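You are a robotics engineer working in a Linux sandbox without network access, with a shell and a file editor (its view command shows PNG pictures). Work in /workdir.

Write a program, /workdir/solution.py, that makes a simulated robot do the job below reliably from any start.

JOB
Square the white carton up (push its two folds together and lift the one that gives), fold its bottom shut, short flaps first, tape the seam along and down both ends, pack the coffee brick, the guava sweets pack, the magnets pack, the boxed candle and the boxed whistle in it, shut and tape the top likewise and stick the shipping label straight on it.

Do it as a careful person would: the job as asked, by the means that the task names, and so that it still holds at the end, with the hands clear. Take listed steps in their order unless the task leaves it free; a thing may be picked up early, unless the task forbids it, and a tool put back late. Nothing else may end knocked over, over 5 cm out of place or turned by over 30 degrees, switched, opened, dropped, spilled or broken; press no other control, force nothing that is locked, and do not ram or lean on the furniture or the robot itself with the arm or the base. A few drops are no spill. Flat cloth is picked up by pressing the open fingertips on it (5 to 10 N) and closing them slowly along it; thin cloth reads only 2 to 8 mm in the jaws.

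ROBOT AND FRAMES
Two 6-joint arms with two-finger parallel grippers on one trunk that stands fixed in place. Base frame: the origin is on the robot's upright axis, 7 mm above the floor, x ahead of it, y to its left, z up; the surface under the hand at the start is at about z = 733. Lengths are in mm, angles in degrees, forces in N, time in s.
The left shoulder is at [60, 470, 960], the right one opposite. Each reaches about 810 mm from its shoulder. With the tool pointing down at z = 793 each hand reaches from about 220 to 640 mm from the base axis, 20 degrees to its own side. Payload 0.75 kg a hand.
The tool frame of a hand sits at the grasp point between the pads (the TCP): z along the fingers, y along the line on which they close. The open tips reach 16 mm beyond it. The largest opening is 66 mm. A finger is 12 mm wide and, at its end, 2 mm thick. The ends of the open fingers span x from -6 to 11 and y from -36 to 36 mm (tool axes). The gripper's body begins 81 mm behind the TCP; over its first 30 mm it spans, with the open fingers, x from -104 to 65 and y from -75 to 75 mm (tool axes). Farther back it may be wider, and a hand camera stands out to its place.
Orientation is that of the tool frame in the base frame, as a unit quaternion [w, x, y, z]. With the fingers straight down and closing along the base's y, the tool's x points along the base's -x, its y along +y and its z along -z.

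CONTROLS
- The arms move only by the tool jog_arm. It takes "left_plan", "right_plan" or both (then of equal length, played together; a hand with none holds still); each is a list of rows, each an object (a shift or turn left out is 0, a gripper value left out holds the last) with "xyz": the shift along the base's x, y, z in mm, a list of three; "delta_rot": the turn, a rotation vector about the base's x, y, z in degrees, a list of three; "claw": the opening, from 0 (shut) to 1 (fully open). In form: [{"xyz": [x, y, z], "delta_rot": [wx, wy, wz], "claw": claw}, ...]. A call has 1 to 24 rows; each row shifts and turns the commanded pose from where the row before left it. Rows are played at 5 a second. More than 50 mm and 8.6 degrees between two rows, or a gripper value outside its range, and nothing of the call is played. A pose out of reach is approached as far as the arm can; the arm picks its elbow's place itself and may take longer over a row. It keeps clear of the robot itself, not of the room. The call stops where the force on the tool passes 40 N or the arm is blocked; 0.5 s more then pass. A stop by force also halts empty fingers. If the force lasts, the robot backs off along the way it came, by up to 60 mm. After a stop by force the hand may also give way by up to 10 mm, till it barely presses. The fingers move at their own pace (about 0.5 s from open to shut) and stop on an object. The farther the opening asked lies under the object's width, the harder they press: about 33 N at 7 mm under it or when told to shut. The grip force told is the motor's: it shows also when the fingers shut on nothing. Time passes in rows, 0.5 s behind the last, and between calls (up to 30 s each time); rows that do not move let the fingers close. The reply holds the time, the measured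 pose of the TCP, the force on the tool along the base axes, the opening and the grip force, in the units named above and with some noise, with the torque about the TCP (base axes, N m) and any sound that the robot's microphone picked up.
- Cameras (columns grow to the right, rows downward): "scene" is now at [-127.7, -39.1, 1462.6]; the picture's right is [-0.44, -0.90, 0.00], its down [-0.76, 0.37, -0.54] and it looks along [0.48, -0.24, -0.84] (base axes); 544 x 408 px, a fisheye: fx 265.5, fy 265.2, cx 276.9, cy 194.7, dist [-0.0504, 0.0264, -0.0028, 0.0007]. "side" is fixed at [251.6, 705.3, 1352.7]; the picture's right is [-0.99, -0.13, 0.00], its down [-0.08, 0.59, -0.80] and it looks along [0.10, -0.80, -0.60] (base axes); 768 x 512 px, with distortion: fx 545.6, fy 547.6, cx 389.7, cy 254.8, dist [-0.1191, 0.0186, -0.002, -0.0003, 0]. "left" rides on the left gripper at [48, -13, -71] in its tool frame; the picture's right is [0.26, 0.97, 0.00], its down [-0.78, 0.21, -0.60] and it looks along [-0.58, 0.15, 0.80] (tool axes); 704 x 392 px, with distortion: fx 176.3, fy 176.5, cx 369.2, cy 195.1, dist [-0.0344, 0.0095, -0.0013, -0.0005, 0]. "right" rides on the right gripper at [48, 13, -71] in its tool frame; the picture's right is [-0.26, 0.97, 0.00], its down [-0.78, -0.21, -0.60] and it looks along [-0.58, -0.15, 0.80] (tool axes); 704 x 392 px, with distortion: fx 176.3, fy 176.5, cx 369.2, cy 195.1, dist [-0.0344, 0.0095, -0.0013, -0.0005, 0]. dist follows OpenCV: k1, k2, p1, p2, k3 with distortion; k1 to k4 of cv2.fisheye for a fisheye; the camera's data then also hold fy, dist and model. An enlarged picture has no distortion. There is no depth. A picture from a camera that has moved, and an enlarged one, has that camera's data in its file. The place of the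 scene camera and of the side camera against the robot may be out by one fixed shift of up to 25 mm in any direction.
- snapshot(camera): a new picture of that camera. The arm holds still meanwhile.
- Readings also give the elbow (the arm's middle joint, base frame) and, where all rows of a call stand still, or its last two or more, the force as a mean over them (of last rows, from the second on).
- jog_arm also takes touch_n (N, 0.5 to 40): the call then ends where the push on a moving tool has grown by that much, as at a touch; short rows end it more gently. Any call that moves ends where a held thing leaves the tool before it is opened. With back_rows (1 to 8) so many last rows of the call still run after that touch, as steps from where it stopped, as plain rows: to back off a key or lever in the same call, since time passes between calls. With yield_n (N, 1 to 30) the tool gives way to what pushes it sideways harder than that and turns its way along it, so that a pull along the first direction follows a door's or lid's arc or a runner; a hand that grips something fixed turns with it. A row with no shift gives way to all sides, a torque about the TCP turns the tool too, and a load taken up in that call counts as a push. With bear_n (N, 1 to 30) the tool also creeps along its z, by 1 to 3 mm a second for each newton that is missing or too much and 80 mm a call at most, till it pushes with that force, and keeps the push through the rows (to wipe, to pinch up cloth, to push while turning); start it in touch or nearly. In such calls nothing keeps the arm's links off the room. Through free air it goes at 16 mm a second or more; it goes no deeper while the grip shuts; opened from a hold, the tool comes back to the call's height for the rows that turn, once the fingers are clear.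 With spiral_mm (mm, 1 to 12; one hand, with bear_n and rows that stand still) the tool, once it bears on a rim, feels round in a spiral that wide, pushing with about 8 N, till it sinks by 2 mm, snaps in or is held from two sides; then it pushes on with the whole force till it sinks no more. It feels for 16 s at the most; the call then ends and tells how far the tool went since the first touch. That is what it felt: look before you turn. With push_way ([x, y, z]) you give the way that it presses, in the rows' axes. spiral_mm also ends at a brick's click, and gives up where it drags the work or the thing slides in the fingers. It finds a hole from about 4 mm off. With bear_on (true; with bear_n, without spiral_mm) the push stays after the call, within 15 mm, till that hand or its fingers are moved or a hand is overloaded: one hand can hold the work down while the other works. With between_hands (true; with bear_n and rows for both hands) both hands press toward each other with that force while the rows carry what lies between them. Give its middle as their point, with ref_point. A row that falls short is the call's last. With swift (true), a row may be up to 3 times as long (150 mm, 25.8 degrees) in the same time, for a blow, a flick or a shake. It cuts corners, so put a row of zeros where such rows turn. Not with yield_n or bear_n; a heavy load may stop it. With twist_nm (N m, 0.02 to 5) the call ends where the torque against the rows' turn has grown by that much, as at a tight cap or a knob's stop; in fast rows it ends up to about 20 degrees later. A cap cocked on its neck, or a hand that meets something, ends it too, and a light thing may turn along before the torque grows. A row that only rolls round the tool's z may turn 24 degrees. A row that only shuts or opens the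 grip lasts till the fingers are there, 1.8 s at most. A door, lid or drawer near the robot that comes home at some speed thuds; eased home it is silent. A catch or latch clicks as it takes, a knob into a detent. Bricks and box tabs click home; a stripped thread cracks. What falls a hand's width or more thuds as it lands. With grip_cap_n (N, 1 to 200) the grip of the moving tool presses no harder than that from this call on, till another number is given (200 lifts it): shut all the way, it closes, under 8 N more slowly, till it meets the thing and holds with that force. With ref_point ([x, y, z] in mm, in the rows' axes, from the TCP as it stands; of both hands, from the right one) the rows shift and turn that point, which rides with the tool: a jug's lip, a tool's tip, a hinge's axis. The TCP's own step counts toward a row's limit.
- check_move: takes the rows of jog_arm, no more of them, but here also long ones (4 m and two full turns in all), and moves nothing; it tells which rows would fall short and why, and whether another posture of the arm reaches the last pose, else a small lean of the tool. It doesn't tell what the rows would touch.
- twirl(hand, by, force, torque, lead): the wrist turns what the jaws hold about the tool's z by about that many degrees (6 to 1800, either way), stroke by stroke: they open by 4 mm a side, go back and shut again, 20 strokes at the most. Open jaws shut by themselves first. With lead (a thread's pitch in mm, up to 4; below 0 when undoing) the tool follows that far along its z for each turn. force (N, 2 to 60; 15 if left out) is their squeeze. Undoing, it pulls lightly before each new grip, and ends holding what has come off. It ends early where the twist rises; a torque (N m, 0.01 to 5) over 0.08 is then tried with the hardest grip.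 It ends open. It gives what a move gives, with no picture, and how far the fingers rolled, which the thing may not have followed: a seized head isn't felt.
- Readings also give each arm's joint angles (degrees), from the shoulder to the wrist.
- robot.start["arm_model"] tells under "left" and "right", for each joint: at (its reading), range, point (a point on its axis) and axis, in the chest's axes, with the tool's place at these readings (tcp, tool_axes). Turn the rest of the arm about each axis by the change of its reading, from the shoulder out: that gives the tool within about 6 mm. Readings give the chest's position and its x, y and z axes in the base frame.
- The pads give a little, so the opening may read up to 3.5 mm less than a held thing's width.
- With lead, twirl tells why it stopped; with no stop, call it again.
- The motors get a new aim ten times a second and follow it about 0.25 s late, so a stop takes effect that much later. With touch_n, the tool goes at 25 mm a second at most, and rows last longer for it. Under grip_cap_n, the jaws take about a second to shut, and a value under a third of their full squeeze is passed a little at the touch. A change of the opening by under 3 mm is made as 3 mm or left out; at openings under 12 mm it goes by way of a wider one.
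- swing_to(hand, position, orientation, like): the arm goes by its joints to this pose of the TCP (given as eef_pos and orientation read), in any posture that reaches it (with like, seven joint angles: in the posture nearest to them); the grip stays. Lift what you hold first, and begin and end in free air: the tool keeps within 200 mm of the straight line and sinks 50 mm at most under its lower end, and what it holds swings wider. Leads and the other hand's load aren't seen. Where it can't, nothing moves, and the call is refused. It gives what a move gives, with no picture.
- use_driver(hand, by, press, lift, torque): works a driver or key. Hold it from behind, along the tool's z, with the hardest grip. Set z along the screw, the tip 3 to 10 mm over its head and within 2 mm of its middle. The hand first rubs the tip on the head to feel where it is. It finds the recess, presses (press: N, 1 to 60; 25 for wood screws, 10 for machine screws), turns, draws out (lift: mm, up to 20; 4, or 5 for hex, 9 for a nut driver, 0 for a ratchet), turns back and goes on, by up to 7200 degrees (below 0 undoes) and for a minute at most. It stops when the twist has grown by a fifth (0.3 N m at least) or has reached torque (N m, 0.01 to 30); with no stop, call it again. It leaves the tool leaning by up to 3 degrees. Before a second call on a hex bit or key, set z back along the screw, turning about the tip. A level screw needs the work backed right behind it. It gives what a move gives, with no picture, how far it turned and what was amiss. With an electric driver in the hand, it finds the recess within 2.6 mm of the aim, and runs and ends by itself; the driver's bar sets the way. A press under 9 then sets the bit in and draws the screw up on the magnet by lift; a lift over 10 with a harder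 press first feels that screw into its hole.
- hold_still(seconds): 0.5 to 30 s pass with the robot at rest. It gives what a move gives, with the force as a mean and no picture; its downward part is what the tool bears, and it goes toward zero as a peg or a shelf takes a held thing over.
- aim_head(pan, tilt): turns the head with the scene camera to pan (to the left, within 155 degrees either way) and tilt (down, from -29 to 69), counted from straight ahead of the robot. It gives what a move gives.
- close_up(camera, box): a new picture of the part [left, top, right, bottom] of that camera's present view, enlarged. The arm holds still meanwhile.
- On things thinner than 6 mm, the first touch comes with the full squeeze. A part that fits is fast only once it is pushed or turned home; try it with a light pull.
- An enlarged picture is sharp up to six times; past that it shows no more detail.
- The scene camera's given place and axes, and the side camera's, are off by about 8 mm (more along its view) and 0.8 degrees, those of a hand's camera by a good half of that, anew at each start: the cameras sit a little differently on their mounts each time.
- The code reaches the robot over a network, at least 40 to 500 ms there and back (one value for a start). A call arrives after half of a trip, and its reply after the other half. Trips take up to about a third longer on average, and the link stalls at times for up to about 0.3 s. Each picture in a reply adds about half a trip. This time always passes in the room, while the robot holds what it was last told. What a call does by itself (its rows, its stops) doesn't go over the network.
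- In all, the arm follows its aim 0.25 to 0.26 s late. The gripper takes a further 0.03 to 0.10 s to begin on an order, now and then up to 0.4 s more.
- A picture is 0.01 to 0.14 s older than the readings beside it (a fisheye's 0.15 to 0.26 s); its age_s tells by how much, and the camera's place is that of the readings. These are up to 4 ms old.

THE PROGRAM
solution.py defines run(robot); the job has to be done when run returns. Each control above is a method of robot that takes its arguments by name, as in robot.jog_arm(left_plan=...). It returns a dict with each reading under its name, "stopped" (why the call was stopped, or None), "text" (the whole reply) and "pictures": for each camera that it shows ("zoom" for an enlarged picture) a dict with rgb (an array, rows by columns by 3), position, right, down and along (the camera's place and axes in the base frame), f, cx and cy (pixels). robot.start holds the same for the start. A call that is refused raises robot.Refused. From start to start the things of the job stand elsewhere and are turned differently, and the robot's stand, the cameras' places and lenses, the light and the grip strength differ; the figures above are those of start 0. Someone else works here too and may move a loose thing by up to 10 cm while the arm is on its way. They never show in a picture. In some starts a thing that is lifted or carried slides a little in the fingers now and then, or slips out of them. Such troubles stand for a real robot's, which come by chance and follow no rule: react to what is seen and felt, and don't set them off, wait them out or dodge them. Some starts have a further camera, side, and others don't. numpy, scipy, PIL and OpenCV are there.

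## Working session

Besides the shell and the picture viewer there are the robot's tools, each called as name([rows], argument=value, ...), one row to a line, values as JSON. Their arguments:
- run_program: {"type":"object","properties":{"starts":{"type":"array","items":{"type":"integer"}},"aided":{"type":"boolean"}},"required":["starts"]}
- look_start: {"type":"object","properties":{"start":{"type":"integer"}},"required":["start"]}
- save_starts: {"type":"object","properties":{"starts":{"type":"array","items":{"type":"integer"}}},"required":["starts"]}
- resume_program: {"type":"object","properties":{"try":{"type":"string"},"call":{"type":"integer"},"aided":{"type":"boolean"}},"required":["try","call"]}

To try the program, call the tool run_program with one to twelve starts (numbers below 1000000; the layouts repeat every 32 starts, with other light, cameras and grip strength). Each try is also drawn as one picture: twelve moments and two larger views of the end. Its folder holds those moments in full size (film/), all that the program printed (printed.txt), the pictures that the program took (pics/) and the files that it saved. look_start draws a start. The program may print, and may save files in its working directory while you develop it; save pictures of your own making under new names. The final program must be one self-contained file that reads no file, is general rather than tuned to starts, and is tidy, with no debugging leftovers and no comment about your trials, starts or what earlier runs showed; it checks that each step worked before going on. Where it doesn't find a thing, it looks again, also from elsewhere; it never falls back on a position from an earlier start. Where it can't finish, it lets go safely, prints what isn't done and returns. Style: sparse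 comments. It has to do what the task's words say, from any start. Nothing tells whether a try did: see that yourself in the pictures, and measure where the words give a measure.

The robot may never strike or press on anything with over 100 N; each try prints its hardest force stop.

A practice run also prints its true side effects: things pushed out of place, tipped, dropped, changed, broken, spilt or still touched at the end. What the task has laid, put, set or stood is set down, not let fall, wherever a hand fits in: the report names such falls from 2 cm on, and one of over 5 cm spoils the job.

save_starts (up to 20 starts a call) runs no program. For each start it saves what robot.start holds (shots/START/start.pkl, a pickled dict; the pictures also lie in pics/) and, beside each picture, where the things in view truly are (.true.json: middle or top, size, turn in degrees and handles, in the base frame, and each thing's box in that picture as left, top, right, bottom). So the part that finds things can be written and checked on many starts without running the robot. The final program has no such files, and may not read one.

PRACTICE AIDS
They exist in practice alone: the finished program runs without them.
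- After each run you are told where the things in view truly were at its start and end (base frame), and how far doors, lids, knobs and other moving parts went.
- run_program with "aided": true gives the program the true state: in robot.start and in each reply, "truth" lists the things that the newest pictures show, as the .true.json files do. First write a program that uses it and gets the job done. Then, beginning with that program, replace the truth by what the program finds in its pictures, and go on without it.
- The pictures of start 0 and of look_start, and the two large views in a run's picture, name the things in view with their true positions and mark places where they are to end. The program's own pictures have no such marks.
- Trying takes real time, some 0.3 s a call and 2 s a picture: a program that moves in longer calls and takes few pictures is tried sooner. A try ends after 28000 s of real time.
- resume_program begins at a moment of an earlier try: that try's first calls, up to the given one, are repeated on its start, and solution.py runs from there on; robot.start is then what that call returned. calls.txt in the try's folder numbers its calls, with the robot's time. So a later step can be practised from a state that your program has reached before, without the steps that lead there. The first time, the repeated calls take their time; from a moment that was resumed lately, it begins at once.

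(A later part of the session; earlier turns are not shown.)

```bash
cd /workdir; mkdir -p tools view; cat > tools/truth.py <<'E'
import json,glob,pickle
def truth(s):
    T={}
    for f in glob.glob(f'/workdir/shots/{s}/pics/*.true.json'):
        for t in json.load(open(f))['things']: T[t['name']]=t
    return T
def start(s): return pickle.load(open(f'/workdir/shots/{s}/start.pkl','rb'))
E
python3 -c "
import sys; sys.path.insert(0,'tools')
from truth import *
names=set()
for s in range(32):
    T=truth(s); names|=set(T); d=start(s)
    print(s, list(d['pictures']), d['left_eef_pos'], d['right_eef_pos'], d['chest position'], d['head pan, tilt'])
    for n in T:
        t=T[n]
        if 'size' in t: print('   ',n,t.get('centre',t.get('top')),t['size'],t['yaw'])
print(names)
"
```

```text
0 ['scene', 'right', 'left', 'side'] [319.4, 153.6, 1059.0] [270.0, -107.7, 1067.2] [0.1, -0.1, 960.0] [-26.3, 57.5]
    white carton [329.0, -43.0, 735.0] [240.0, 101.0, 4.0] -111.0
    coffee brick [250.0, 196.0, 751.0] [100.0, 55.0, 36.0] -95.0
    white carton inside [288.0, -27.0, 822.0] [228.0, 158.0] -111.0
    guava sweets pack [334.0, 241.0, 748.0] [100.0, 50.0, 30.0] -98.0
    magnets pack [594.0, 80.0, 745.0] [70.0, 50.0, 24.0] 8.0
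    boxed candle [519.0, 202.0, 752.0] [85.0, 40.0, 38.0] 58.0
    boxed whistle [550.0, -88.0, 750.0] [60.0, 45.0, 34.0] -132.0
    shipping label [621.0, -266.0, 808.0] [76.0, 114.0, 0.0] -109.0
1 ['scene', 'right', 'left', 'side'] [367.0, 202.0, 1040.3] [272.3, -98.5, 1073.6] [0.1, 0.0, 959.8] [9.9, 32.7]
    white carton [433.0, -7.0, 745.0] [240.0, 101.0, 4.0] -100.0
    coffee brick [365.0, 309.0, 761.0] [100.0, 55.0, 36.0] -56.0
    white carton inside [389.0, 1.0, 831.0] [228.0, 158.0] -100.0
    guava sweets pack [524.0, 325.0, 758.0] [100.0, 50.0, 30.0] 149.0
    magnets pack [521.0, 165.0, 755.0] [70.0, 50.0, 24.0] 177.0
    boxed candle [633.0, 269.0, 762.0] [85.0, 40.0, 38.0] 73.0
    boxed whistle [641.0, 83.0, 760.0] [60.0, 45.0, 34.0] -138.0
    shipping label [708.0, -240.0, 818.0] [76.0, 114.0, 0.0] -105.0
2 ['scene', 'right', 'left', 'side'] [285.7, 49.1, 1050.9] [358.8, -215.1, 1018.8] [-0.1, -0.1, 960.0] [2.1, 68.8]
    coffee brick [320.0, 244.0, 757.0] [100.0, 55.0, 36.0] -21.0
    white carton inside [235.0, -103.0, 828.0] [228.0, 158.0] -112.0
    guava sweets pack [379.0, 80.0, 754.0] [100.0, 50.0, 30.0] -33.0
    magnets pack [524.0, 134.0, 751.0] [70.0, 50.0, 24.0] 147.0
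    boxed candle [441.0, -182.0, 758.0] [85.0, 40.0, 38.0] -140.0
    boxed whistle [497.0, 45.0, 756.0] [60.0, 45.0, 34.0] -53.0
    shipping label [466.0, -402.0, 814.0] [76.0, 114.0, 0.0] -108.0
    label feeder [490.0, -409.0, 777.0] [120.0, 118.0, 75.0] -108.0
3 ['scene', 'right', 'left', 'side'] [354.3, 300.7, 1061.9] [279.0, -80.6, 1082.0] [-0.0, 0.1, 960.0] [7.4, 49.9]
    white carton [364.0, 42.0, 751.0] [240.0, 101.0, 4.0] -63.0
    coffee brick [315.0, 312.0, 768.0] [100.0, 55.0, 36.0] -90.0
    white carton inside [324.0, 22.0, 838.0] [228.0, 158.0] -63.0
    guava sweets pack [433.0, 300.0, 765.0] [100.0, 50.0, 30.0] 37.0
    magnets pack [547.0, 84.0, 762.0] [70.0, 50.0, 24.0] -13.0
    boxed candle [627.0, 319.0, 769.0] [85.0, 40.0, 38.0] -36.0
    boxed whistle [657.0, 166.0, 767.0] [60.0, 45.0, 34.0] 179.0
    shipping label [671.0, -209.0, 825.0] [76.0, 114.0, 0.0] -81.0
4 ['scene', 'right', 'left', 'side'] [434.7, 375.2, 988.9] [398.5, -599.7, 975.7] [0.1, -0.1, 959.9] [18.3, 64.0]
    white carton [412.0, 122.0, 751.0] [240.0, 101.0, 4.0] -87.0
    coffee brick [292.0, 342.0, 767.0] [100.0, 55.0, 36.0] -87.0
    white carton inside [368.0, 120.0, 837.0] [228.0, 158.0] -87.0
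    guava sweets pack [397.0, 394.0, 764.0] [100.0, 50.0, 30.0] 153.0
    magnets pack [502.0, 347.0, 761.0] [70.0, 50.0, 24.0] 97.0
    boxed candle [602.0, 362.0, 768.0] [85.0, 40.0, 38.0] 78.0
    boxed whistle [617.0, 106.0, 766.0] [60.0, 45.0, 34.0] 170.0
    shipping label [637.0, -93.0, 824.0] [76.0, 114.0, 0.0] -87.0
    red tape gun [471.0, -307.0, 778.0] [307.0, 125.0, 58.0] 13.0
    leaflet [807.0, 215.0, 881.0] [420.0, 193.0, 265.0] -87.0
5 ['scene', 'right', 'left', 'side'] [410.8, 394.6, 977.4] [351.3, -43.6, 1011.6] [0.1, -0.0, 960.1] [15.4, 49.4]
    white carton [432.0, 76.0, 746.0] [240.0, 101.0, 4.0] -104.0
    coffee brick [257.0, 254.0, 762.0] [100.0, 55.0, 36.0] -72.0
    white carton inside [389.0, 87.0, 832.0] [228.0, 158.0] -104.0
    guava sweets pack [354.0, 299.0, 759.0] [100.0, 50.0, 30.0] -85.0
    magnets pack [448.0, 320.0, 756.0] [70.0, 50.0, 24.0] 92.0
    boxed candle [555.0, 293.0, 763.0] [85.0, 40.0, 38.0] -5.0
    boxed whistle [655.0, 120.0, 761.0] [60.0, 45.0, 34.0] 178.0
    shipping label [657.0, -150.0, 819.0] [76.0, 114.0, 0.0] -63.0
6 ['scene', 'right', 'left', 'side'] [389.7, 212.6, 1026.5] [327.8, -717.7, 1052.5] [-0.2, 0.1, 959.9] [12.4, 51.3]
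    white carton [367.0, -22.0, 741.0] [240.0, 101.0, 4.0] -102.0
    coffee brick [280.0, 219.0, 757.0] [100.0, 55.0, 36.0] -96.0
    white carton inside [324.0, -12.0, 828.0] [228.0, 158.0] -102.0
    guava sweets pack [403.0, 204.0, 754.0] [100.0, 50.0, 30.0] -138.0
    magnets pack [595.0, -43.0, 751.0] [70.0, 50.0, 24.0] 10.0
    boxed candle [577.0, 147.0, 758.0] [85.0, 40.0, 38.0] 48.0
    boxed whistle [560.0, -132.0, 756.0] [60.0, 45.0, 34.0] -111.0
    shipping label [513.0, -284.0, 815.0] [76.0, 114.0, 0.0] -119.0
    red tape gun [415.0, -503.0, 768.0] [307.0, 125.0, 58.0] -12.0
7 ['scene', 'right', 'left', 'side'] [397.1, 298.9, 1079.7] [281.9, -67.8, 1051.6] [-0.1, -0.0, 960.1] [12.7, 65.7]
    white carton [378.0, -9.0, 747.0] [240.0, 101.0, 4.0] -107.0
    coffee brick [476.0, 196.0, 764.0] [100.0, 55.0, 36.0] 130.0
    white carton inside [336.0, 4.0, 834.0] [228.0, 158.0] -107.0
    guava sweets pack [369.0, 275.0, 761.0] [100.0, 50.0, 30.0] 95.0
    magnets pack [520.0, 314.0, 758.0] [70.0, 50.0, 24.0] -114.0
    boxed candle [644.0, 247.0, 765.0] [85.0, 40.0, 38.0] 12.0
    boxed whistle [601.0, 32.0, 763.0] [60.0, 45.0, 34.0] 16.0
    shipping label [532.0, -239.0, 821.0] [76.0, 114.0, 0.0] -97.0
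8 ['scene', 'right', 'left', 'side'] [382.9, 168.9, 979.0] [325.9, -138.5, 1052.4] [-0.0, 0.0, 959.9] [2.3, 50.7]
    white carton [383.0, -89.0, 737.0] [240.0, 101.0, 4.0] -113.0
    coffee brick [373.0, 130.0, 753.0] [100.0, 55.0, 36.0] 120.0
    white carton inside [342.0, -72.0, 824.0] [228.0, 158.0] -113.0
    guava sweets pack [550.0, 207.0, 750.0] [100.0, 50.0, 30.0] -16.0
    magnets pack [652.0, -105.0, 747.0] [70.0, 50.0, 24.0] 58.0
    boxed candle [672.0, 167.0, 754.0] [85.0, 40.0, 38.0] 29.0
    boxed whistle [554.0, 35.0, 752.0] [60.0, 45.0, 34.0] 74.0
    shipping label [616.0, -365.0, 811.0] [76.0, 114.0, 0.0] -108.0
9 ['scene', 'right', 'left', 'side'] [333.1, 120.1, 1047.7] [373.3, -188.4, 1009.4] [0.1, 0.2, 960.2] [15.5, 68.8]
    white carton [329.0, -108.0, 740.0] [240.0, 101.0, 4.0] -70.0
    coffee brick [248.0, 98.0, 757.0] [100.0, 55.0, 36.0] -83.0
    white carton inside [287.0, -124.0, 827.0] [228.0, 158.0] -70.0
    guava sweets pack [362.0, 123.0, 754.0] [100.0, 50.0, 30.0] 88.0
    magnets pack [347.0, 266.0, 751.0] [70.0, 50.0, 24.0] -8.0
    boxed candle [502.0, 135.0, 758.0] [85.0, 40.0, 38.0] -149.0
    boxed whistle [558.0, -18.0, 756.0] [60.0, 45.0, 34.0] -110.0
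    shipping label [681.0, -309.0, 814.0] [76.0, 114.0, 0.0] -70.0
10 ['scene', 'right', 'left', 'side'] [348.0, 231.7, 1067.4] [351.1, -43.5, 1025.8] [-0.0, 0.1, 960.0] [1.5, 68.8]
    white carton [303.0, 73.0, 746.0] [240.0, 101.0, 4.0] -64.0
    coffee brick [242.0, 323.0, 762.0] [100.0, 55.0, 36.0] -76.0
    white carton inside [263.0, 54.0, 833.0] [228.0, 158.0] -64.0
    guava sweets pack [359.0, 272.0, 759.0] [100.0, 50.0, 30.0] -9.0
    magnets pack [571.0, 12.0, 756.0] [70.0, 50.0, 24.0] 57.0
    boxed candle [523.0, 150.0, 763.0] [85.0, 40.0, 38.0] -161.0
    boxed whistle [524.0, 295.0, 761.0] [60.0, 45.0, 34.0] 56.0
    shipping label [598.0, -163.0, 819.0] [76.0, 114.0, 0.0] -122.0
11 ['scene', 'right', 'left', 'side'] [335.3, 115.0, 1050.1] [267.9, -112.1, 1070.1] [-0.0, -0.0, 960.1] [-11.8, 55.2]
    white carton [361.0, -50.0, 743.0] [240.0, 101.0, 4.0] -87.0
    coffee brick [264.0, 232.0, 760.0] [100.0, 55.0, 36.0] 108.0
    white carton inside [317.0, -52.0, 830.0] [228.0, 158.0] -87.0
    guava sweets pack [381.0, 145.0, 757.0] [100.0, 50.0, 30.0] -125.0
    magnets pack [593.0, -33.0, 754.0] [70.0, 50.0, 24.0] 29.0
    boxed candle [530.0, 261.0, 761.0] [85.0, 40.0, 38.0] -11.0
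    boxed whistle [581.0, -148.0, 759.0] [60.0, 45.0, 34.0] -122.0
    shipping label [586.0, -265.0, 817.0] [76.0, 114.0, 0.0] -87.0
12 ['scene', 'right', 'left', 'side'] [288.9, 28.1, 1040.6] [404.6, -335.6, 1031.0] [0.2, -0.1, 960.0] [4.8, 68.8]
    white carton [340.0, -211.0, 744.0] [240.0, 101.0, 4.0] -110.0
    coffee brick [266.0, 66.0, 760.0] [100.0, 55.0, 36.0] -103.0
    white carton inside [298.0, -196.0, 830.0] [228.0, 158.0] -110.0
    guava sweets pack [370.0, 64.0, 757.0] [100.0, 50.0, 30.0] 152.0
    magnets pack [504.0, 181.0, 754.0] [70.0, 50.0, 24.0] -166.0
    boxed candle [518.0, 39.0, 761.0] [85.0, 40.0, 38.0] 136.0
    boxed whistle [536.0, -272.0, 759.0] [60.0, 45.0, 34.0] -9.0
    shipping label [441.0, -425.0, 817.0] [76.0, 114.0, 0.0] -114.0
    label feeder [465.0, -435.0, 779.0] [120.0, 118.0, 75.0] -114.0
13 ['scene', 'right', 'left', 'side'] [428.8, 280.8, 998.6] [351.9, -38.4, 1030.2] [0.1, -0.1, 960.0] [23.3, 54.8]
    white carton [338.0, 54.0, 736.0] [240.0, 101.0, 4.0] -94.0
    coffee brick [377.0, 244.0, 752.0] [100.0, 55.0, 36.0] -154.0
    white carton inside [294.0, 57.0, 823.0] [228.0, 158.0] -94.0
    guava sweets pack [368.0, 372.0, 749.0] [100.0, 50.0, 30.0] -53.0
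    magnets pack [590.0, 253.0, 746.0] [70.0, 50.0, 24.0] -165.0
    boxed candle [551.0, 155.0, 753.0] [85.0, 40.0, 38.0] 152.0
    boxed whistle [566.0, 63.0, 751.0] [60.0, 45.0, 34.0] -109.0
    shipping label [537.0, -185.0, 809.0] [76.0, 114.0, 0.0] -94.0
14 ['scene', 'right', 'left', 'side'] [349.4, 687.7, 965.4] [298.7, -743.0, 996.9] [-0.0, -0.1, 960.1] [-33.4, 53.2]
    white carton [355.0, -77.0, 733.0] [240.0, 101.0, 4.0] -71.0
    coffee brick [288.0, 119.0, 749.0] [100.0, 55.0, 36.0] -52.0
    white carton inside [312.0, -91.0, 820.0] [228.0, 158.0] -71.0
    guava sweets pack [642.0, 125.0, 746.0] [100.0, 50.0, 30.0] -77.0
    magnets pack [502.0, 127.0, 743.0] [70.0, 50.0, 24.0] -2.0
    boxed candle [611.0, -129.0, 750.0] [85.0, 40.0, 38.0] 23.0
    boxed whistle [548.0, 39.0, 748.0] [60.0, 45.0, 34.0] -99.0
    shipping label [739.0, -249.0, 806.0] [76.0, 114.0, 0.0] -99.0
    red tape gun [560.0, -524.0, 760.0] [307.0, 125.0, 58.0] 20.0
15 ['scene', 'right', 'left', 'side'] [361.9, 210.0, 975.9] [334.6, -116.0, 998.5] [-0.0, -0.0, 960.1] [7.9, 61.2]
    white carton [365.0, -4.0, 734.0] [240.0, 101.0, 4.0] -88.0
    coffee brick [278.0, 235.0, 751.0] [100.0, 55.0, 36.0] -88.0
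    white carton inside [320.0, -6.0, 821.0] [228.0, 158.0] -88.0
    guava sweets pack [497.0, 278.0, 748.0] [100.0, 50.0, 30.0] -152.0
    magnets pack [368.0, 197.0, 745.0] [70.0, 50.0, 24.0] 140.0
    boxed candle [555.0, 166.0, 752.0] [85.0, 40.0, 38.0] -136.0
    boxed whistle [571.0, -3.0, 750.0] [60.0, 45.0, 34.0] 55.0
    shipping label [630.0, -228.0, 808.0] [76.0, 114.0, 0.0] -113.0
16 ['scene', 'right', 'left', 'side'] [343.0, 89.5, 1019.0] [392.4, -223.0, 1023.1] [0.1, 0.1, 960.0] [-12.5, 31.9]
    white carton [341.0, -99.0, 740.0] [240.0, 101.0, 4.0] -87.0
    coffee brick [310.0, 150.0, 756.0] [100.0, 55.0, 36.0] -72.0
    white carton inside [296.0, -101.0, 827.0] [228.0, 158.0] -87.0
    guava sweets pack [436.0, 184.0, 753.0] [100.0, 50.0, 30.0] 82.0
    magnets pack [523.0, 99.0, 750.0] [70.0, 50.0, 24.0] 13.0
    boxed candle [580.0, 212.0, 757.0] [85.0, 40.0, 38.0] 126.0
    boxed whistle [611.0, -53.0, 755.0] [60.0, 45.0, 34.0] -38.0
    shipping label [570.0, -402.0, 813.0] [76.0, 114.0, 0.0] -97.0
17 ['scene', 'right', 'left', 'side'] [396.6, 215.4, 990.8] [347.0, -69.4, 1011.6] [0.0, 0.1, 960.0] [0.7, 50.0]
    white carton [360.0, 6.0, 737.0] [240.0, 101.0, 4.0] -86.0
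    coffee brick [354.0, 302.0, 753.0] [100.0, 55.0, 36.0] -94.0
    white carton inside [315.0, 3.0, 824.0] [228.0, 158.0] -86.0
    guava sweets pack [429.0, 219.0, 750.0] [100.0, 50.0, 30.0] -113.0
    magnets pack [564.0, 157.0, 747.0] [70.0, 50.0, 24.0] 87.0
    boxed candle [565.0, 302.0, 754.0] [85.0, 40.0, 38.0] -95.0
    boxed whistle [592.0, 28.0, 752.0] [60.0, 45.0, 34.0] 121.0
    shipping label [558.0, -275.0, 811.0] [76.0, 114.0, 0.0] -82.0
18 ['scene', 'right', 'left', 'side'] [267.5, 767.2, 981.6] [350.4, -45.8, 958.0] [0.0, 0.1, 960.1] [9.7, 55.2]
    coffee brick [331.0, 232.0, 765.0] [100.0, 55.0, 36.0] -75.0
    white carton inside [389.0, 42.0, 836.0] [228.0, 158.0] -105.0
    guava sweets pack [440.0, 255.0, 762.0] [100.0, 50.0, 30.0] -36.0
    magnets pack [611.0, 369.0, 759.0] [70.0, 50.0, 24.0] -166.0
    boxed candle [541.0, 236.0, 766.0] [85.0, 40.0, 38.0] 93.0
    boxed whistle [656.0, 101.0, 764.0] [60.0, 45.0, 34.0] -35.0
    shipping label [645.0, -156.0, 823.0] [76.0, 114.0, 0.0] -94.0
19 ['scene', 'right', 'left', 'side'] [321.0, 329.4, 1008.4] [352.0, -31.4, 957.6] [0.0, -0.1, 960.1] [29.5, 68.4]
    white carton [434.0, 76.0, 750.0] [240.0, 101.0, 4.0] -78.0
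    coffee brick [260.0, 247.0, 766.0] [100.0, 55.0, 36.0] -95.0
    white carton inside [390.0, 67.0, 837.0] [228.0, 158.0] -78.0
    guava sweets pack [376.0, 397.0, 763.0] [100.0, 50.0, 30.0] 126.0
    magnets pack [559.0, 414.0, 760.0] [70.0, 50.0, 24.0] 133.0
    boxed candle [474.0, 308.0, 767.0] [85.0, 40.0, 38.0] 11.0
    boxed whistle [365.0, 279.0, 765.0] [60.0, 45.0, 34.0] -151.0
    shipping label [674.0, -162.0, 823.0] [76.0, 114.0, 0.0] -71.0
20 ['scene', 'right', 'left', 'side'] [368.1, 299.9, 995.5] [289.3, -0.4, 1040.3] [-0.2, 0.0, 959.9] [2.2, 68.8]
    white carton [378.0, 31.0, 738.0] [240.0, 101.0, 4.0] -87.0
    coffee brick [221.0, 313.0, 754.0] [100.0, 55.0, 36.0] -93.0
    white carton inside [333.0, 28.0, 824.0] [228.0, 158.0] -87.0
    guava sweets pack [391.0, 402.0, 751.0] [100.0, 50.0, 30.0] 105.0
    magnets pack [347.0, 297.0, 748.0] [70.0, 50.0, 24.0] -7.0
    boxed candle [566.0, 318.0, 755.0] [85.0, 40.0, 38.0] -45.0
    boxed whistle [580.0, 218.0, 753.0] [60.0, 45.0, 34.0] -71.0
    shipping label [600.0, -158.0, 811.0] [76.0, 114.0, 0.0] -68.0
21 ['scene', 'right', 'left', 'side'] [382.1, 340.2, 1040.1] [351.0, -46.5, 1024.7] [-0.0, 0.0, 959.9] [19.3, 38.6]
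    white carton [391.0, 68.0, 744.0] [240.0, 101.0, 4.0] -98.0
    coffee brick [323.0, 245.0, 760.0] [100.0, 55.0, 36.0] 175.0
    white carton inside [347.0, 75.0, 831.0] [228.0, 158.0] -98.0
    guava sweets pack [274.0, 395.0, 757.0] [100.0, 50.0, 30.0] -53.0
    magnets pack [401.0, 388.0, 754.0] [70.0, 50.0, 24.0] 34.0
    boxed candle [526.0, 245.0, 761.0] [85.0, 40.0, 38.0] 12.0
    boxed whistle [583.0, 33.0, 759.0] [60.0, 45.0, 34.0] -5.0
    shipping label [589.0, -177.0, 818.0] [76.0, 114.0, 0.0] -127.0
22 ['scene', 'right', 'left', 'side'] [311.6, 169.6, 1046.0] [385.3, -161.8, 976.0] [0.0, -0.1, 959.8] [24.1, 65.7]
    white carton [428.0, -30.0, 738.0] [240.0, 101.0, 4.0] -93.0
    coffee brick [273.0, 204.0, 754.0] [100.0, 55.0, 36.0] -102.0
    white carton inside [383.0, -27.0, 824.0] [228.0, 158.0] -93.0
    guava sweets pack [392.0, 288.0, 751.0] [100.0, 50.0, 30.0] 140.0
    magnets pack [436.0, 171.0, 748.0] [70.0, 50.0, 24.0] 114.0
    boxed candle [539.0, 291.0, 755.0] [85.0, 40.0, 38.0] -97.0
    boxed whistle [613.0, 75.0, 753.0] [60.0, 45.0, 34.0] -148.0
    shipping label [666.0, -241.0, 811.0] [76.0, 114.0, 0.0] -82.0
23 ['scene', 'right', 'left', 'side'] [326.6, 136.7, 1019.1] [275.3, -92.3, 1072.1] [0.2, 0.1, 959.9] [-26.6, 65.4]
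    white carton [384.0, -21.0, 733.0] [240.0, 101.0, 4.0] -101.0
    coffee brick [410.0, 253.0, 750.0] [100.0, 55.0, 36.0] -165.0
    white carton inside [340.0, -12.0, 820.0] [228.0, 158.0] -101.0
    guava sweets pack [661.0, 194.0, 747.0] [100.0, 50.0, 30.0] -116.0
    magnets pack [513.0, 206.0, 744.0] [70.0, 50.0, 24.0] 174.0
    boxed candle [547.0, -100.0, 751.0] [85.0, 40.0, 38.0] 70.0
    boxed whistle [467.0, 124.0, 749.0] [60.0, 45.0, 34.0] -26.0
    shipping label [551.0, -283.0, 807.0] [76.0, 114.0, 0.0] -101.0
24 ['scene', 'right', 'left', 'side'] [307.2, 177.1, 1058.7] [342.3, -89.0, 982.3] [0.1, 0.1, 960.0] [26.7, 68.8]
    white carton [293.0, -31.0, 734.0] [240.0, 101.0, 4.0] -77.0
    coffee brick [260.0, 192.0, 750.0] [100.0, 55.0, 36.0] -94.0
    white carton inside [250.0, -41.0, 821.0] [228.0, 158.0] -77.0
    guava sweets pack [477.0, 192.0, 747.0] [100.0, 50.0, 30.0] 4.0
    magnets pack [520.0, 14.0, 744.0] [70.0, 50.0, 24.0] 42.0
    boxed candle [297.0, 323.0, 751.0] [85.0, 40.0, 38.0] 169.0
    boxed whistle [595.0, 105.0, 749.0] [60.0, 45.0, 34.0] -101.0
    shipping label [593.0, -262.0, 807.0] [76.0, 114.0, 0.0] -77.0
25 ['scene', 'right', 'left', 'side'] [415.3, 325.4, 1043.3] [281.1, -70.8, 1045.6] [0.0, -0.1, 960.1] [0.1, 59.6]
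    white carton [395.0, 13.0, 738.0] [240.0, 101.0, 4.0] -90.0
    coffee brick [256.0, 289.0, 754.0] [100.0, 55.0, 36.0] -104.0
    white carton inside [351.0, 13.0, 825.0] [228.0, 158.0] -90.0
    guava sweets pack [348.0, 287.0, 751.0] [100.0, 50.0, 30.0] -90.0
    magnets pack [485.0, 209.0, 748.0] [70.0, 50.0, 24.0] 142.0
    boxed candle [566.0, 366.0, 755.0] [85.0, 40.0, 38.0] -109.0
    boxed whistle [623.0, 103.0, 753.0] [60.0, 45.0, 34.0] -153.0
    shipping label [568.0, -212.0, 812.0] [76.0, 114.0, 0.0] -81.0
26 ['scene', 'right', 'left', 'side'] [304.0, 360.9, 1026.6] [290.0, -11.2, 1060.4] [-0.0, -0.1, 960.0] [21.8, 68.8]
    white carton [328.0, 127.0, 742.0] [240.0, 101.0, 4.0] -88.0
    coffee brick [263.0, 316.0, 758.0] [100.0, 55.0, 36.0] 77.0
    white carton inside [283.0, 126.0, 828.0] [228.0, 158.0] -88.0
    guava sweets pack [501.0, 290.0, 755.0] [100.0, 50.0, 30.0] 170.0
    magnets pack [332.0, 463.0, 752.0] [70.0, 50.0, 24.0] -79.0
    boxed candle [534.0, 440.0, 759.0] [85.0, 40.0, 38.0] -81.0
    boxed whistle [549.0, 101.0, 757.0] [60.0, 45.0, 34.0] -11.0
    shipping label [614.0, -105.0, 815.0] [76.0, 114.0, 0.0] -82.0
27 ['scene', 'right', 'left', 'side'] [316.5, 159.9, 1058.9] [338.8, -103.9, 1038.7] [-0.1, 0.1, 959.9] [-18.0, 62.7]
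    white carton [345.0, -7.0, 733.0] [240.0, 101.0, 4.0] -86.0
    coffee brick [601.0, 193.0, 749.0] [100.0, 55.0, 36.0] -13.0
    white carton inside [301.0, -10.0, 820.0] [228.0, 158.0] -86.0
    guava sweets pack [640.0, 293.0, 746.0] [100.0, 50.0, 30.0] -180.0
    magnets pack [625.0, 72.0, 743.0] [70.0, 50.0, 24.0] 106.0
    boxed candle [338.0, 203.0, 750.0] [85.0, 40.0, 38.0] -23.0
    boxed whistle [487.0, 201.0, 748.0] [60.0, 45.0, 34.0] 85.0
    shipping label [581.0, -284.0, 807.0] [76.0, 114.0, 0.0] -121.0
28 ['scene', 'right', 'left', 'side'] [369.6, 657.8, 973.5] [413.8, -263.8, 1039.0] [0.1, -0.1, 960.2] [-10.2, 38.3]
    coffee brick [367.0, 105.0, 759.0] [100.0, 55.0, 36.0] -104.0
    white carton inside [377.0, -129.0, 829.0] [228.0, 158.0] -104.0
    guava sweets pack [454.0, 84.0, 756.0] [100.0, 50.0, 30.0] -104.0
    magnets pack [539.0, 53.0, 753.0] [70.0, 50.0, 24.0] -102.0
    boxed candle [653.0, 119.0, 760.0] [85.0, 40.0, 38.0] 39.0
    boxed whistle [597.0, -248.0, 758.0] [60.0, 45.0, 34.0] -21.0
    shipping label [576.0, -409.0, 816.0] [76.0, 114.0, 0.0] -104.0
    label feeder [601.0, -415.0, 778.0] [120.0, 118.0, 75.0] -104.0
29 ['scene', 'right', 'left', 'side'] [367.1, 341.8, 991.2] [352.4, -20.4, 959.4] [-0.0, 0.0, 960.0] [-2.4, 51.2]
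    white carton [438.0, 77.0, 751.0] [240.0, 101.0, 4.0] -111.0
    coffee brick [246.0, 283.0, 767.0] [100.0, 55.0, 36.0] -76.0
    white carton inside [397.0, 93.0, 838.0] [228.0, 158.0] -111.0
    guava sweets pack [327.0, 433.0, 764.0] [100.0, 50.0, 30.0] 104.0
    magnets pack [354.0, 306.0, 761.0] [70.0, 50.0, 24.0] 115.0
    boxed candle [458.0, 441.0, 768.0] [85.0, 40.0, 38.0] -100.0
    boxed whistle [653.0, 172.0, 766.0] [60.0, 45.0, 34.0] -25.0
    shipping label [633.0, -91.0, 824.0] [76.0, 114.0, 0.0] -85.0
30 ['scene', 'right', 'left', 'side'] [318.7, 156.0, 1048.6] [379.0, -176.8, 983.3] [-0.1, -0.1, 960.0] [7.2, 62.4]
    white carton [368.0, -60.0, 744.0] [240.0, 101.0, 4.0] -76.0
    coffee brick [316.0, 168.0, 761.0] [100.0, 55.0, 36.0] -97.0
    white carton inside [325.0, -71.0, 831.0] [228.0, 158.0] -76.0
    guava sweets pack [392.0, 150.0, 758.0] [100.0, 50.0, 30.0] -101.0
    magnets pack [530.0, 173.0, 755.0] [70.0, 50.0, 24.0] -165.0
    boxed candle [540.0, 258.0, 762.0] [85.0, 40.0, 38.0] 3.0
    boxed whistle [653.0, 212.0, 760.0] [60.0, 45.0, 34.0] -140.0
    shipping label [601.0, -312.0, 818.0] [76.0, 114.0, 0.0] -109.0
31 ['scene', 'right', 'left', 'side'] [376.5, 182.1, 984.7] [372.1, -190.9, 1013.5] [0.0, 0.1, 960.0] [-27.2, 53.4]
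    white carton [374.0, -89.0, 748.0] [240.0, 101.0, 4.0] -62.0
    coffee brick [293.0, 126.0, 765.0] [100.0, 55.0, 36.0] -81.0
    white carton inside [335.0, -109.0, 835.0] [228.0, 158.0] -62.0
    guava sweets pack [381.0, 139.0, 762.0] [100.0, 50.0, 30.0] -95.0
    magnets pack [508.0, 183.0, 759.0] [70.0, 50.0, 24.0] -61.0
    boxed candle [478.0, 265.0, 766.0] [85.0, 40.0, 38.0] 178.0
    boxed whistle [550.0, 21.0, 764.0] [60.0, 45.0, 34.0] -78.0
    shipping label [667.0, -286.0, 822.0] [76.0, 114.0, 0.0] -69.0
{'white carton left wall', 'white carton left bottom flap', 'white carton right top flap', 'white carton', 'boxed whistle', 'guava sweets pack', 'white carton right bottom flap', 'white carton inside', 'boxed candle', 'white carton front bottom flap', 'coffee brick', 'white carton back top flap', 'white carton front top flap', 'red tape gun', 'white carton left top flap', 'white carton back wall', 'white carton back bottom flap', 'magnets pack', 'white carton right wall', 'leaflet', 'label feeder', 'shipping label'}
```

```bash
cd /workdir; cat > solution.py <<'E'
import numpy as np, json
def run(robot):
    s=robot.start
    print(json.dumps(s.get('truth')))
    r=robot.close_up(camera='side',box=[0,100,260,420])
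    r=robot.close_up(camera='side',box=[380,110,520,200])
    r=robot.close_up(camera='side',box=[210,130,330,230])
    # move arms out
    r=robot.jog_arm(left_plan=[{'xyz':[0,40,0]}]*10,right_plan=[{'xyz':[0,-35,0]}]*10)
    print(r['text']); print(list(r['pictures']))
    r=robot.aim_head(pan=0,tilt=45)
    print(r['text']); print(list(r['pictures']))
    r=robot.snapshot(camera='scene')
    print(json.dumps(r.get('truth')))
    r=robot.close_up(camera='scene',box=[180,70,340,190])
    print(r['text'])
    print({k:(v if k!='rgb' else v.shape) for k,v in r['pictures']['zoom'].items()})
    r=robot.snapshot(camera='right')
    print(json.dumps(r.get('truth')))
    r=robot.snapshot(camera='side')
    print([m for m in dir(robot) if not m.startswith('_')])
E
```

```text
(no output)
```

run_program(starts=[0], aided=true)

```text
start 0: the program ran to its end; ended at 5 s after 9 calls; force stops 0; side effects: none; picture: runs/003_start0/film.png
truly, at the start (base frame, mm): white carton middle [329.0, -43.0, 735.0], turned -111.0 degrees; coffee brick middle [250.0, 196.0, 751.0], turned -95.0 degrees; white carton inside top [288.0, -27.0, 822.0], turned -111.0 degrees; guava sweets pack middle [334.0, 241.0, 748.0], turned -98.0 degrees; magnets pack middle [594.0, 80.0, 745.0], turned 8.0 degrees; boxed candle middle [519.0, 202.0, 752.0], turned 58.0 degrees; boxed whistle middle [550.0, -88.0, 750.0], turned -132.0 degrees; shipping label middle [621.0, -266.0, 808.0], turned -109.0 degrees; white carton back wall middle [269.0, -201.0, 745.0], turned to 178.0 degrees (shut 90.0, open 0.0); white carton back bottom flap middle [181.0, -168.0, 745.0], turned to 0.0 degrees (shut 90.0, open 0.0); white carton left bottom flap middle [258.0,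 22.0, 742.0], turned to 0.0 degrees (shut 90.0, open 0.0); white carton front bottom flap middle [242.0, -9.0, 735.0], turned to 0.0 degrees (shut 90.0, open 0.0); white carton left wall middle [342.0, -10.0, 742.0], turned to 2.0 degrees (shut 90.0, open 0.0); white carton back top flap middle [356.0, -235.0, 745.0], turned to 0.0 degrees (shut 90.0, open 0.0); white carton front top flap middle [417.0, -76.0, 735.0], turned to 0.0 degrees (shut 90.0, open 0.0); white carton left top flap middle [426.0, -42.0, 742.0], turned to 0.0 degrees (shut 90.0, open 0.0)
truly, at the end (base frame, mm): white carton middle [329.0, -43.0, 735.0], turned -111.0 degrees; coffee brick middle [250.0, 196.0, 751.0], turned -95.0 degrees; white carton inside top [288.0, -27.0, 822.0], turned -111.0 degrees; guava sweets pack middle [334.0, 241.0, 748.0], turned -98.0 degrees; magnets pack middle [594.0, 80.0, 745.0], turned 8.0 degrees; boxed candle middle [519.0, 202.0, 752.0], turned 58.0 degrees; boxed whistle middle [550.0, -88.0, 750.0], turned -132.0 degrees; shipping label middle [621.0, -266.0, 808.0], turned -109.0 degrees; red tape gun middle [341.0, -499.0, 762.0], turned -20.0 degrees; white carton right top flap middle [340.0, -266.0, 738.0], turned to -0.0 degrees (shut 90.0, open 0.0); white carton right wall middle [256.0, -234.0, 738.0], turned to 2.0 degrees (shut 90.0, open 0.0); white carton back top flap middle [356.0, -235.0, 745.0], turned to 0.0 degrees (shut 90.0, open 0.0); white carton back wall middle [269.0, -201.0, 745.0], turned to 178.0 degrees (shut 90.0, open 0.0); white carton back bottom flap middle [181.0, -168.0, 745.0], turned to 0.0 degrees (shut 90.0, open 0.0)
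truly, parts that move: white carton back wall turns from 90 (shut) to 0 (open) degrees: 178 at the start, 178 to 178 on the way, 178 at the end; white carton back bottom flap turns from 90 (shut) to 0 (open) degrees: 0 at the start, 0 to 0 on the way, 0 at the end; white carton left bottom flap turns from 90 (shut) to 0 (open) degrees: 0 at the start, 0 to 0 on the way, 0 at the end; white carton front bottom flap turns from 90 (shut) to 0 (open) degrees: 0 at the start, 0 to 0 on the way, 0 at the end; white carton left wall turns from 90 (shut) to 0 (open) degrees: 2 at the start, 2 to 2 on the way, 2 at the end; white carton back top flap turns from 90 (shut) to 0 (open) degrees: 0 at the start, 0 to 0 on the way, 0 at the end; white carton front top flap turns from 90 (shut) to 0 (open) degrees: 0 at the start, 0 to 0 on the way, 0 at the end; white carton left top flap turns from 90 (shut) to 0 (open) degrees: 0 at the start, 0 to 0 on the way, 0 at the end
'along': array([ 0.7069,  0.0008, -0.7073]), 'f': 788.5, 'cx': 333.7, 'cy': 493.9, 'age_s': 0.163, 'rgb': (544, 544, 3)}
[{"name": "white carton", "centre": [329.0, -43.0, 735.0], "size": [240.0, 101.0, 4.0], "yaw": -111.0, "tilt": 0, "foot_top_z": [733.0, 737.0]}, {"name": "coffee brick", "centre": [250.0, 196.0, 751.0], "size": [100.0, 55.0, 36.0], "yaw": -95.0, "tilt": 0, "foot_top_z": [733.0, 769.0]}, {"name": "white carton inside", "top": [288.0, -27.0, 822.0], "size": [228.0, 158.0], "yaw": -111.0}, {"name": "guava sweets pack", "centre": [334.0, 241.0, 748.0], "size": [100.0, 50.0, 30.0], "yaw": -98.0, "tilt": 0, "foot_top_z": [733.0, 763.0]}, {"name": "magnets pack", "centre": [594.0, 80.0, 745.0], "size": [70.0, 50.0, 24.0], "yaw": 8.0, "tilt": 0, "foot_top_z": [733.0, 757.0]}, {"name": "boxed candle",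 "centre": [519.0, 202.0, 752.0], "size": [85.0, 40.0, 38.0], "yaw": 58.0, "tilt": 0, "foot_top_z": [733.0, 771.0]}, {"name": "boxed whistle", "centre": [550.0, -88.0, 750.0], "size": [60.0, 45.0, 34.0], "yaw": -132.0, "tilt": 0, "foot_top_z": [733.0, 767.0]}, {"name": "shipping label", "centre": [621.0, -266.0, 808.0], "size": [76.0, 114.0, 0.0], "yaw": -109.0, "tilt": 0, "foot_top_z": [808.0, 809.0]}, {"name": "red tape gun", "centre": [341.0, -499.0, 762.0], "size": [307.0, 125.0, 58.0], "yaw": -20.0, "tilt": 0, "foot_top_z": [733.0, 791.0], "handles": [[247.0, -484.0, 762.0]]}, {"name": "white carton right top flap", "centre": [340.0, -266.0, 738.0], "handles": [[372.0, -279.0, 738.0]], "moves": "turns", "axis": [-0.36, -0.93, 0.03], "pivot": [300.0, -251.0, 738.0], "now": -0.0, "shut_open": [90.0, 0.0]}, {"name": "white carton right wall", "centre": [256.0, -234.0, 738.0], "moves": "turns", "axis": [-0.93, 0.36, 0.0], "pivot": [286.0, -155.0, 737.0], "now": 2.0, "shut_open": [90.0, 0.0]}, {"name": "white carton back top flap", "centre": [356.0, -235.0, 745.0], "handles": [[389.0, -247.0, 745.0]], "moves": "turns", "axis": [0.36, 0.93, 0.0], "pivot": [316.0, -220.0, 745.0], "now": 0.0, "shut_open": [90.0, 0.0]}, {"name": "white carton back wall", "centre": [269.0, -201.0, 745.0], "moves": "turns", "axis": [-0.93, 0.36, 0.0], "pivot": [226.0, -314.0, 743.0], "now": 178.0, "shut_open": [90.0, 0.0]}, {"name": "white carton back bottom flap", "centre": [181.0, -168.0, 745.0], "handles": [[135.0, -192.0, 745.0]], "moves": "turns", "axis": [-0.36, -0.93, 0.0], "pivot": [221.0, -183.0, 745.0], "now": 0.0, "shut_open": [90.0, 0.0]}]
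['Refused', 'start']
```

```bash
cd /workdir; ls -R runs/003_start0; cat runs/003_start0/calls.txt; cut -c1-400 runs/003_start0/printed.txt
```

```text
runs/003_start0:
calls.txt
film
film.png
pics
printed.txt
solution.py

runs/003_start0/film:
00_0s.png
01_0s.png
02_0s.png
03_4s.png
04_4s.png
05_4s.png
06_4s.png
07_4s.png
08_4s.png
09_5s.png
10_5s.png
11_5s.png

runs/003_start0/pics:
000_left.json
000_left.png
000_right.json
000_right.png
000_scene.json
000_scene.png
000_side.json
000_side.png
001_zoom.json
001_zoom.png
002_zoom.json
002_zoom.png
003_zoom.json
003_zoom.png
006_scene.json
006_scene.png
007_zoom.json
007_zoom.png
008_right.json
008_right.png
009_side.json
009_side.png
1 0.1 s close_up
2 0.2 s close_up
3 0.3 s close_up
4 2.9 s jog_arm
5 4.3 s aim_head
6 4.3 s snapshot
7 4.4 s close_up
8 4.6 s snapshot
9 4.7 s snapshot
[{"name": "white carton", "centre": [329.0, -43.0, 735.0], "size": [240.0, 101.0, 4.0], "yaw": -111.0, "tilt": 0, "foot_top_z": [733.0, 737.0]}, {"name": "coffee brick", "centre": [250.0, 196.0, 751.0], "size": [100.0, 55.0, 36.0], "yaw": -95.0, "tilt": 0, "foot_top_z": [733.0, 769.0]}, {"name": "white carton inside", "top": [288.0, -27.0, 822.0], "size": [228.0, 158.0], "yaw": -111.0}, {"name": "
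time_s: 2.9
left_eef_pos: [315.0, 549.8, 1063.5]
left_orientation: [-0.005, 0.002, 1.0, -0.005]
left_force: [-4.4, -1.2, -1.8]
left_wrist_torque: [-0.11, 0.12, -0.01]
left_gripper_width: 66.1
left_gripper_force: 0.0
left_joint angles: [-17.6, -16.9, 0.0, 107.0, 0.3, 90.6, -17.8]
left_elbow: [30.9, 461.0, 1264.0]
right_eef_pos: [270.6, -456.3, 1071.8]
right_orientation: [-0.006, -0.001, 1.0, 0.0]
right_force: [4.6, -0.2, 2.3]
right_wrist_torque: [0.01, -0.15, 0.03]
right_gripper_width: 66.1
right_gripper_force: 0.1
right_joint angles: [3.6, -27.6, 0.0, 114.1, 0.1, 94.2, 3.4]
right_elbow: [-26.0, -475.1, 1253.1]
left joints allow a turn about the tool's z of: [150.0, -190.0]
right joints allow a turn about the tool's z of: [170.0, -170.0]
chest position: [0.1, -0.1, 960.0]
chest axes: [[1.0, 0.0, 0.0], [0.0, 1.0, 0.0], [0.0, 0.0, 1.0]]
head pan, tilt: [-26.3, 57.5]
[]
time_s: 4.3
left_eef_pos: [314.8, 552.0, 1063.9]
left_orientation: [-0.005, 0.0, 1.0, -0.005]
left_force: [-3.0, -1.8, -2.9]
left_wrist_torque: [-0.06, 0.14, 0.01]
left_gripper_width: 66.1
left_gripper_force: 0.0
left_joint angles: [-18.1, -16.8, 0.0, 107.0, 0.3, 90.6, -18.1]
left_elbow: [31.9, 461.1, 1263.9]
right_eef_pos: [270.1, -458.5, 1071.3]
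right_orientation: [-0.007, 0.0, 1.0, 0.0]
right_force: [4.8, 1.1, 1.9]
right_wrist_torque: [-0.01, -0.06, 0.04]
right_gripper_width: 66.1
right_gripper_force: 0.1
right_joint angles: [3.1, -27.6, 0.0, 114.3, 0.1, 94.2, 3.1]
right_elbow: [-26.0, -475.1, 1253.1]
chest position: [0.1, -0.1, 960.0]
chest axes: [[1.0, 0.0, 0.0], [0.0, 1.0, 0.0], [0.0, 0.0, 1.0]]
head pan, tilt: [0.1, 45.0]
[]
[{"name": "white carton", "centre": [329.0, -43.0, 735.0], "size": [240.0, 101.0, 4.0], "yaw": -111.0, "tilt": 0, "foot_top_z": [733.0, 737.0]}, {"name": "coffee brick", "centre": [250.0, 196.0, 751.0], "size": [100.0, 55.0, 36.0], "yaw": -95.0, "tilt": 0, "foot_top_z": [733.0, 769.0]}, {"name": "white carton inside", "top": [288.0, -27.0, 822.0], "size": [228.0, 158.0], "yaw": -111.0}, {"name": "
2.97 times; it has an f, cx and cy of its own
{'position': array([-1.0060e+02,  1.0000e-01,  1.4839e+03]), 'right': array([ 0.0012, -1.    ,  0.    ]), 'down': array([-0.7073, -0.0008, -0.7069]), 'along': array([ 0.7069,  0.0008, -0.7073]), 'f': 788.5, 'cx': 333.7, 'cy': 493.9, 'age_s': 0.163, 'rgb': (544, 544, 3)}
[{"name": "white carton", "centre": [329.0, -43.0, 735.0], "size": [240.0, 101.0, 4.0], "yaw": -111.0, "tilt": 0, "foot_top_z": [733.0, 737.0]}, {"name": "coffee brick", "centre": [250.0, 196.0, 751.0], "size": [100.0, 55.0, 36.0], "yaw": -95.0, "tilt": 0, "foot_top_z": [733.0, 769.0]}, {"name": "white carton inside", "top": [288.0, -27.0, 822.0], "size": [228.0, 158.0], "yaw": -111.0}, {"name": "
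['Refused', 'start']
```

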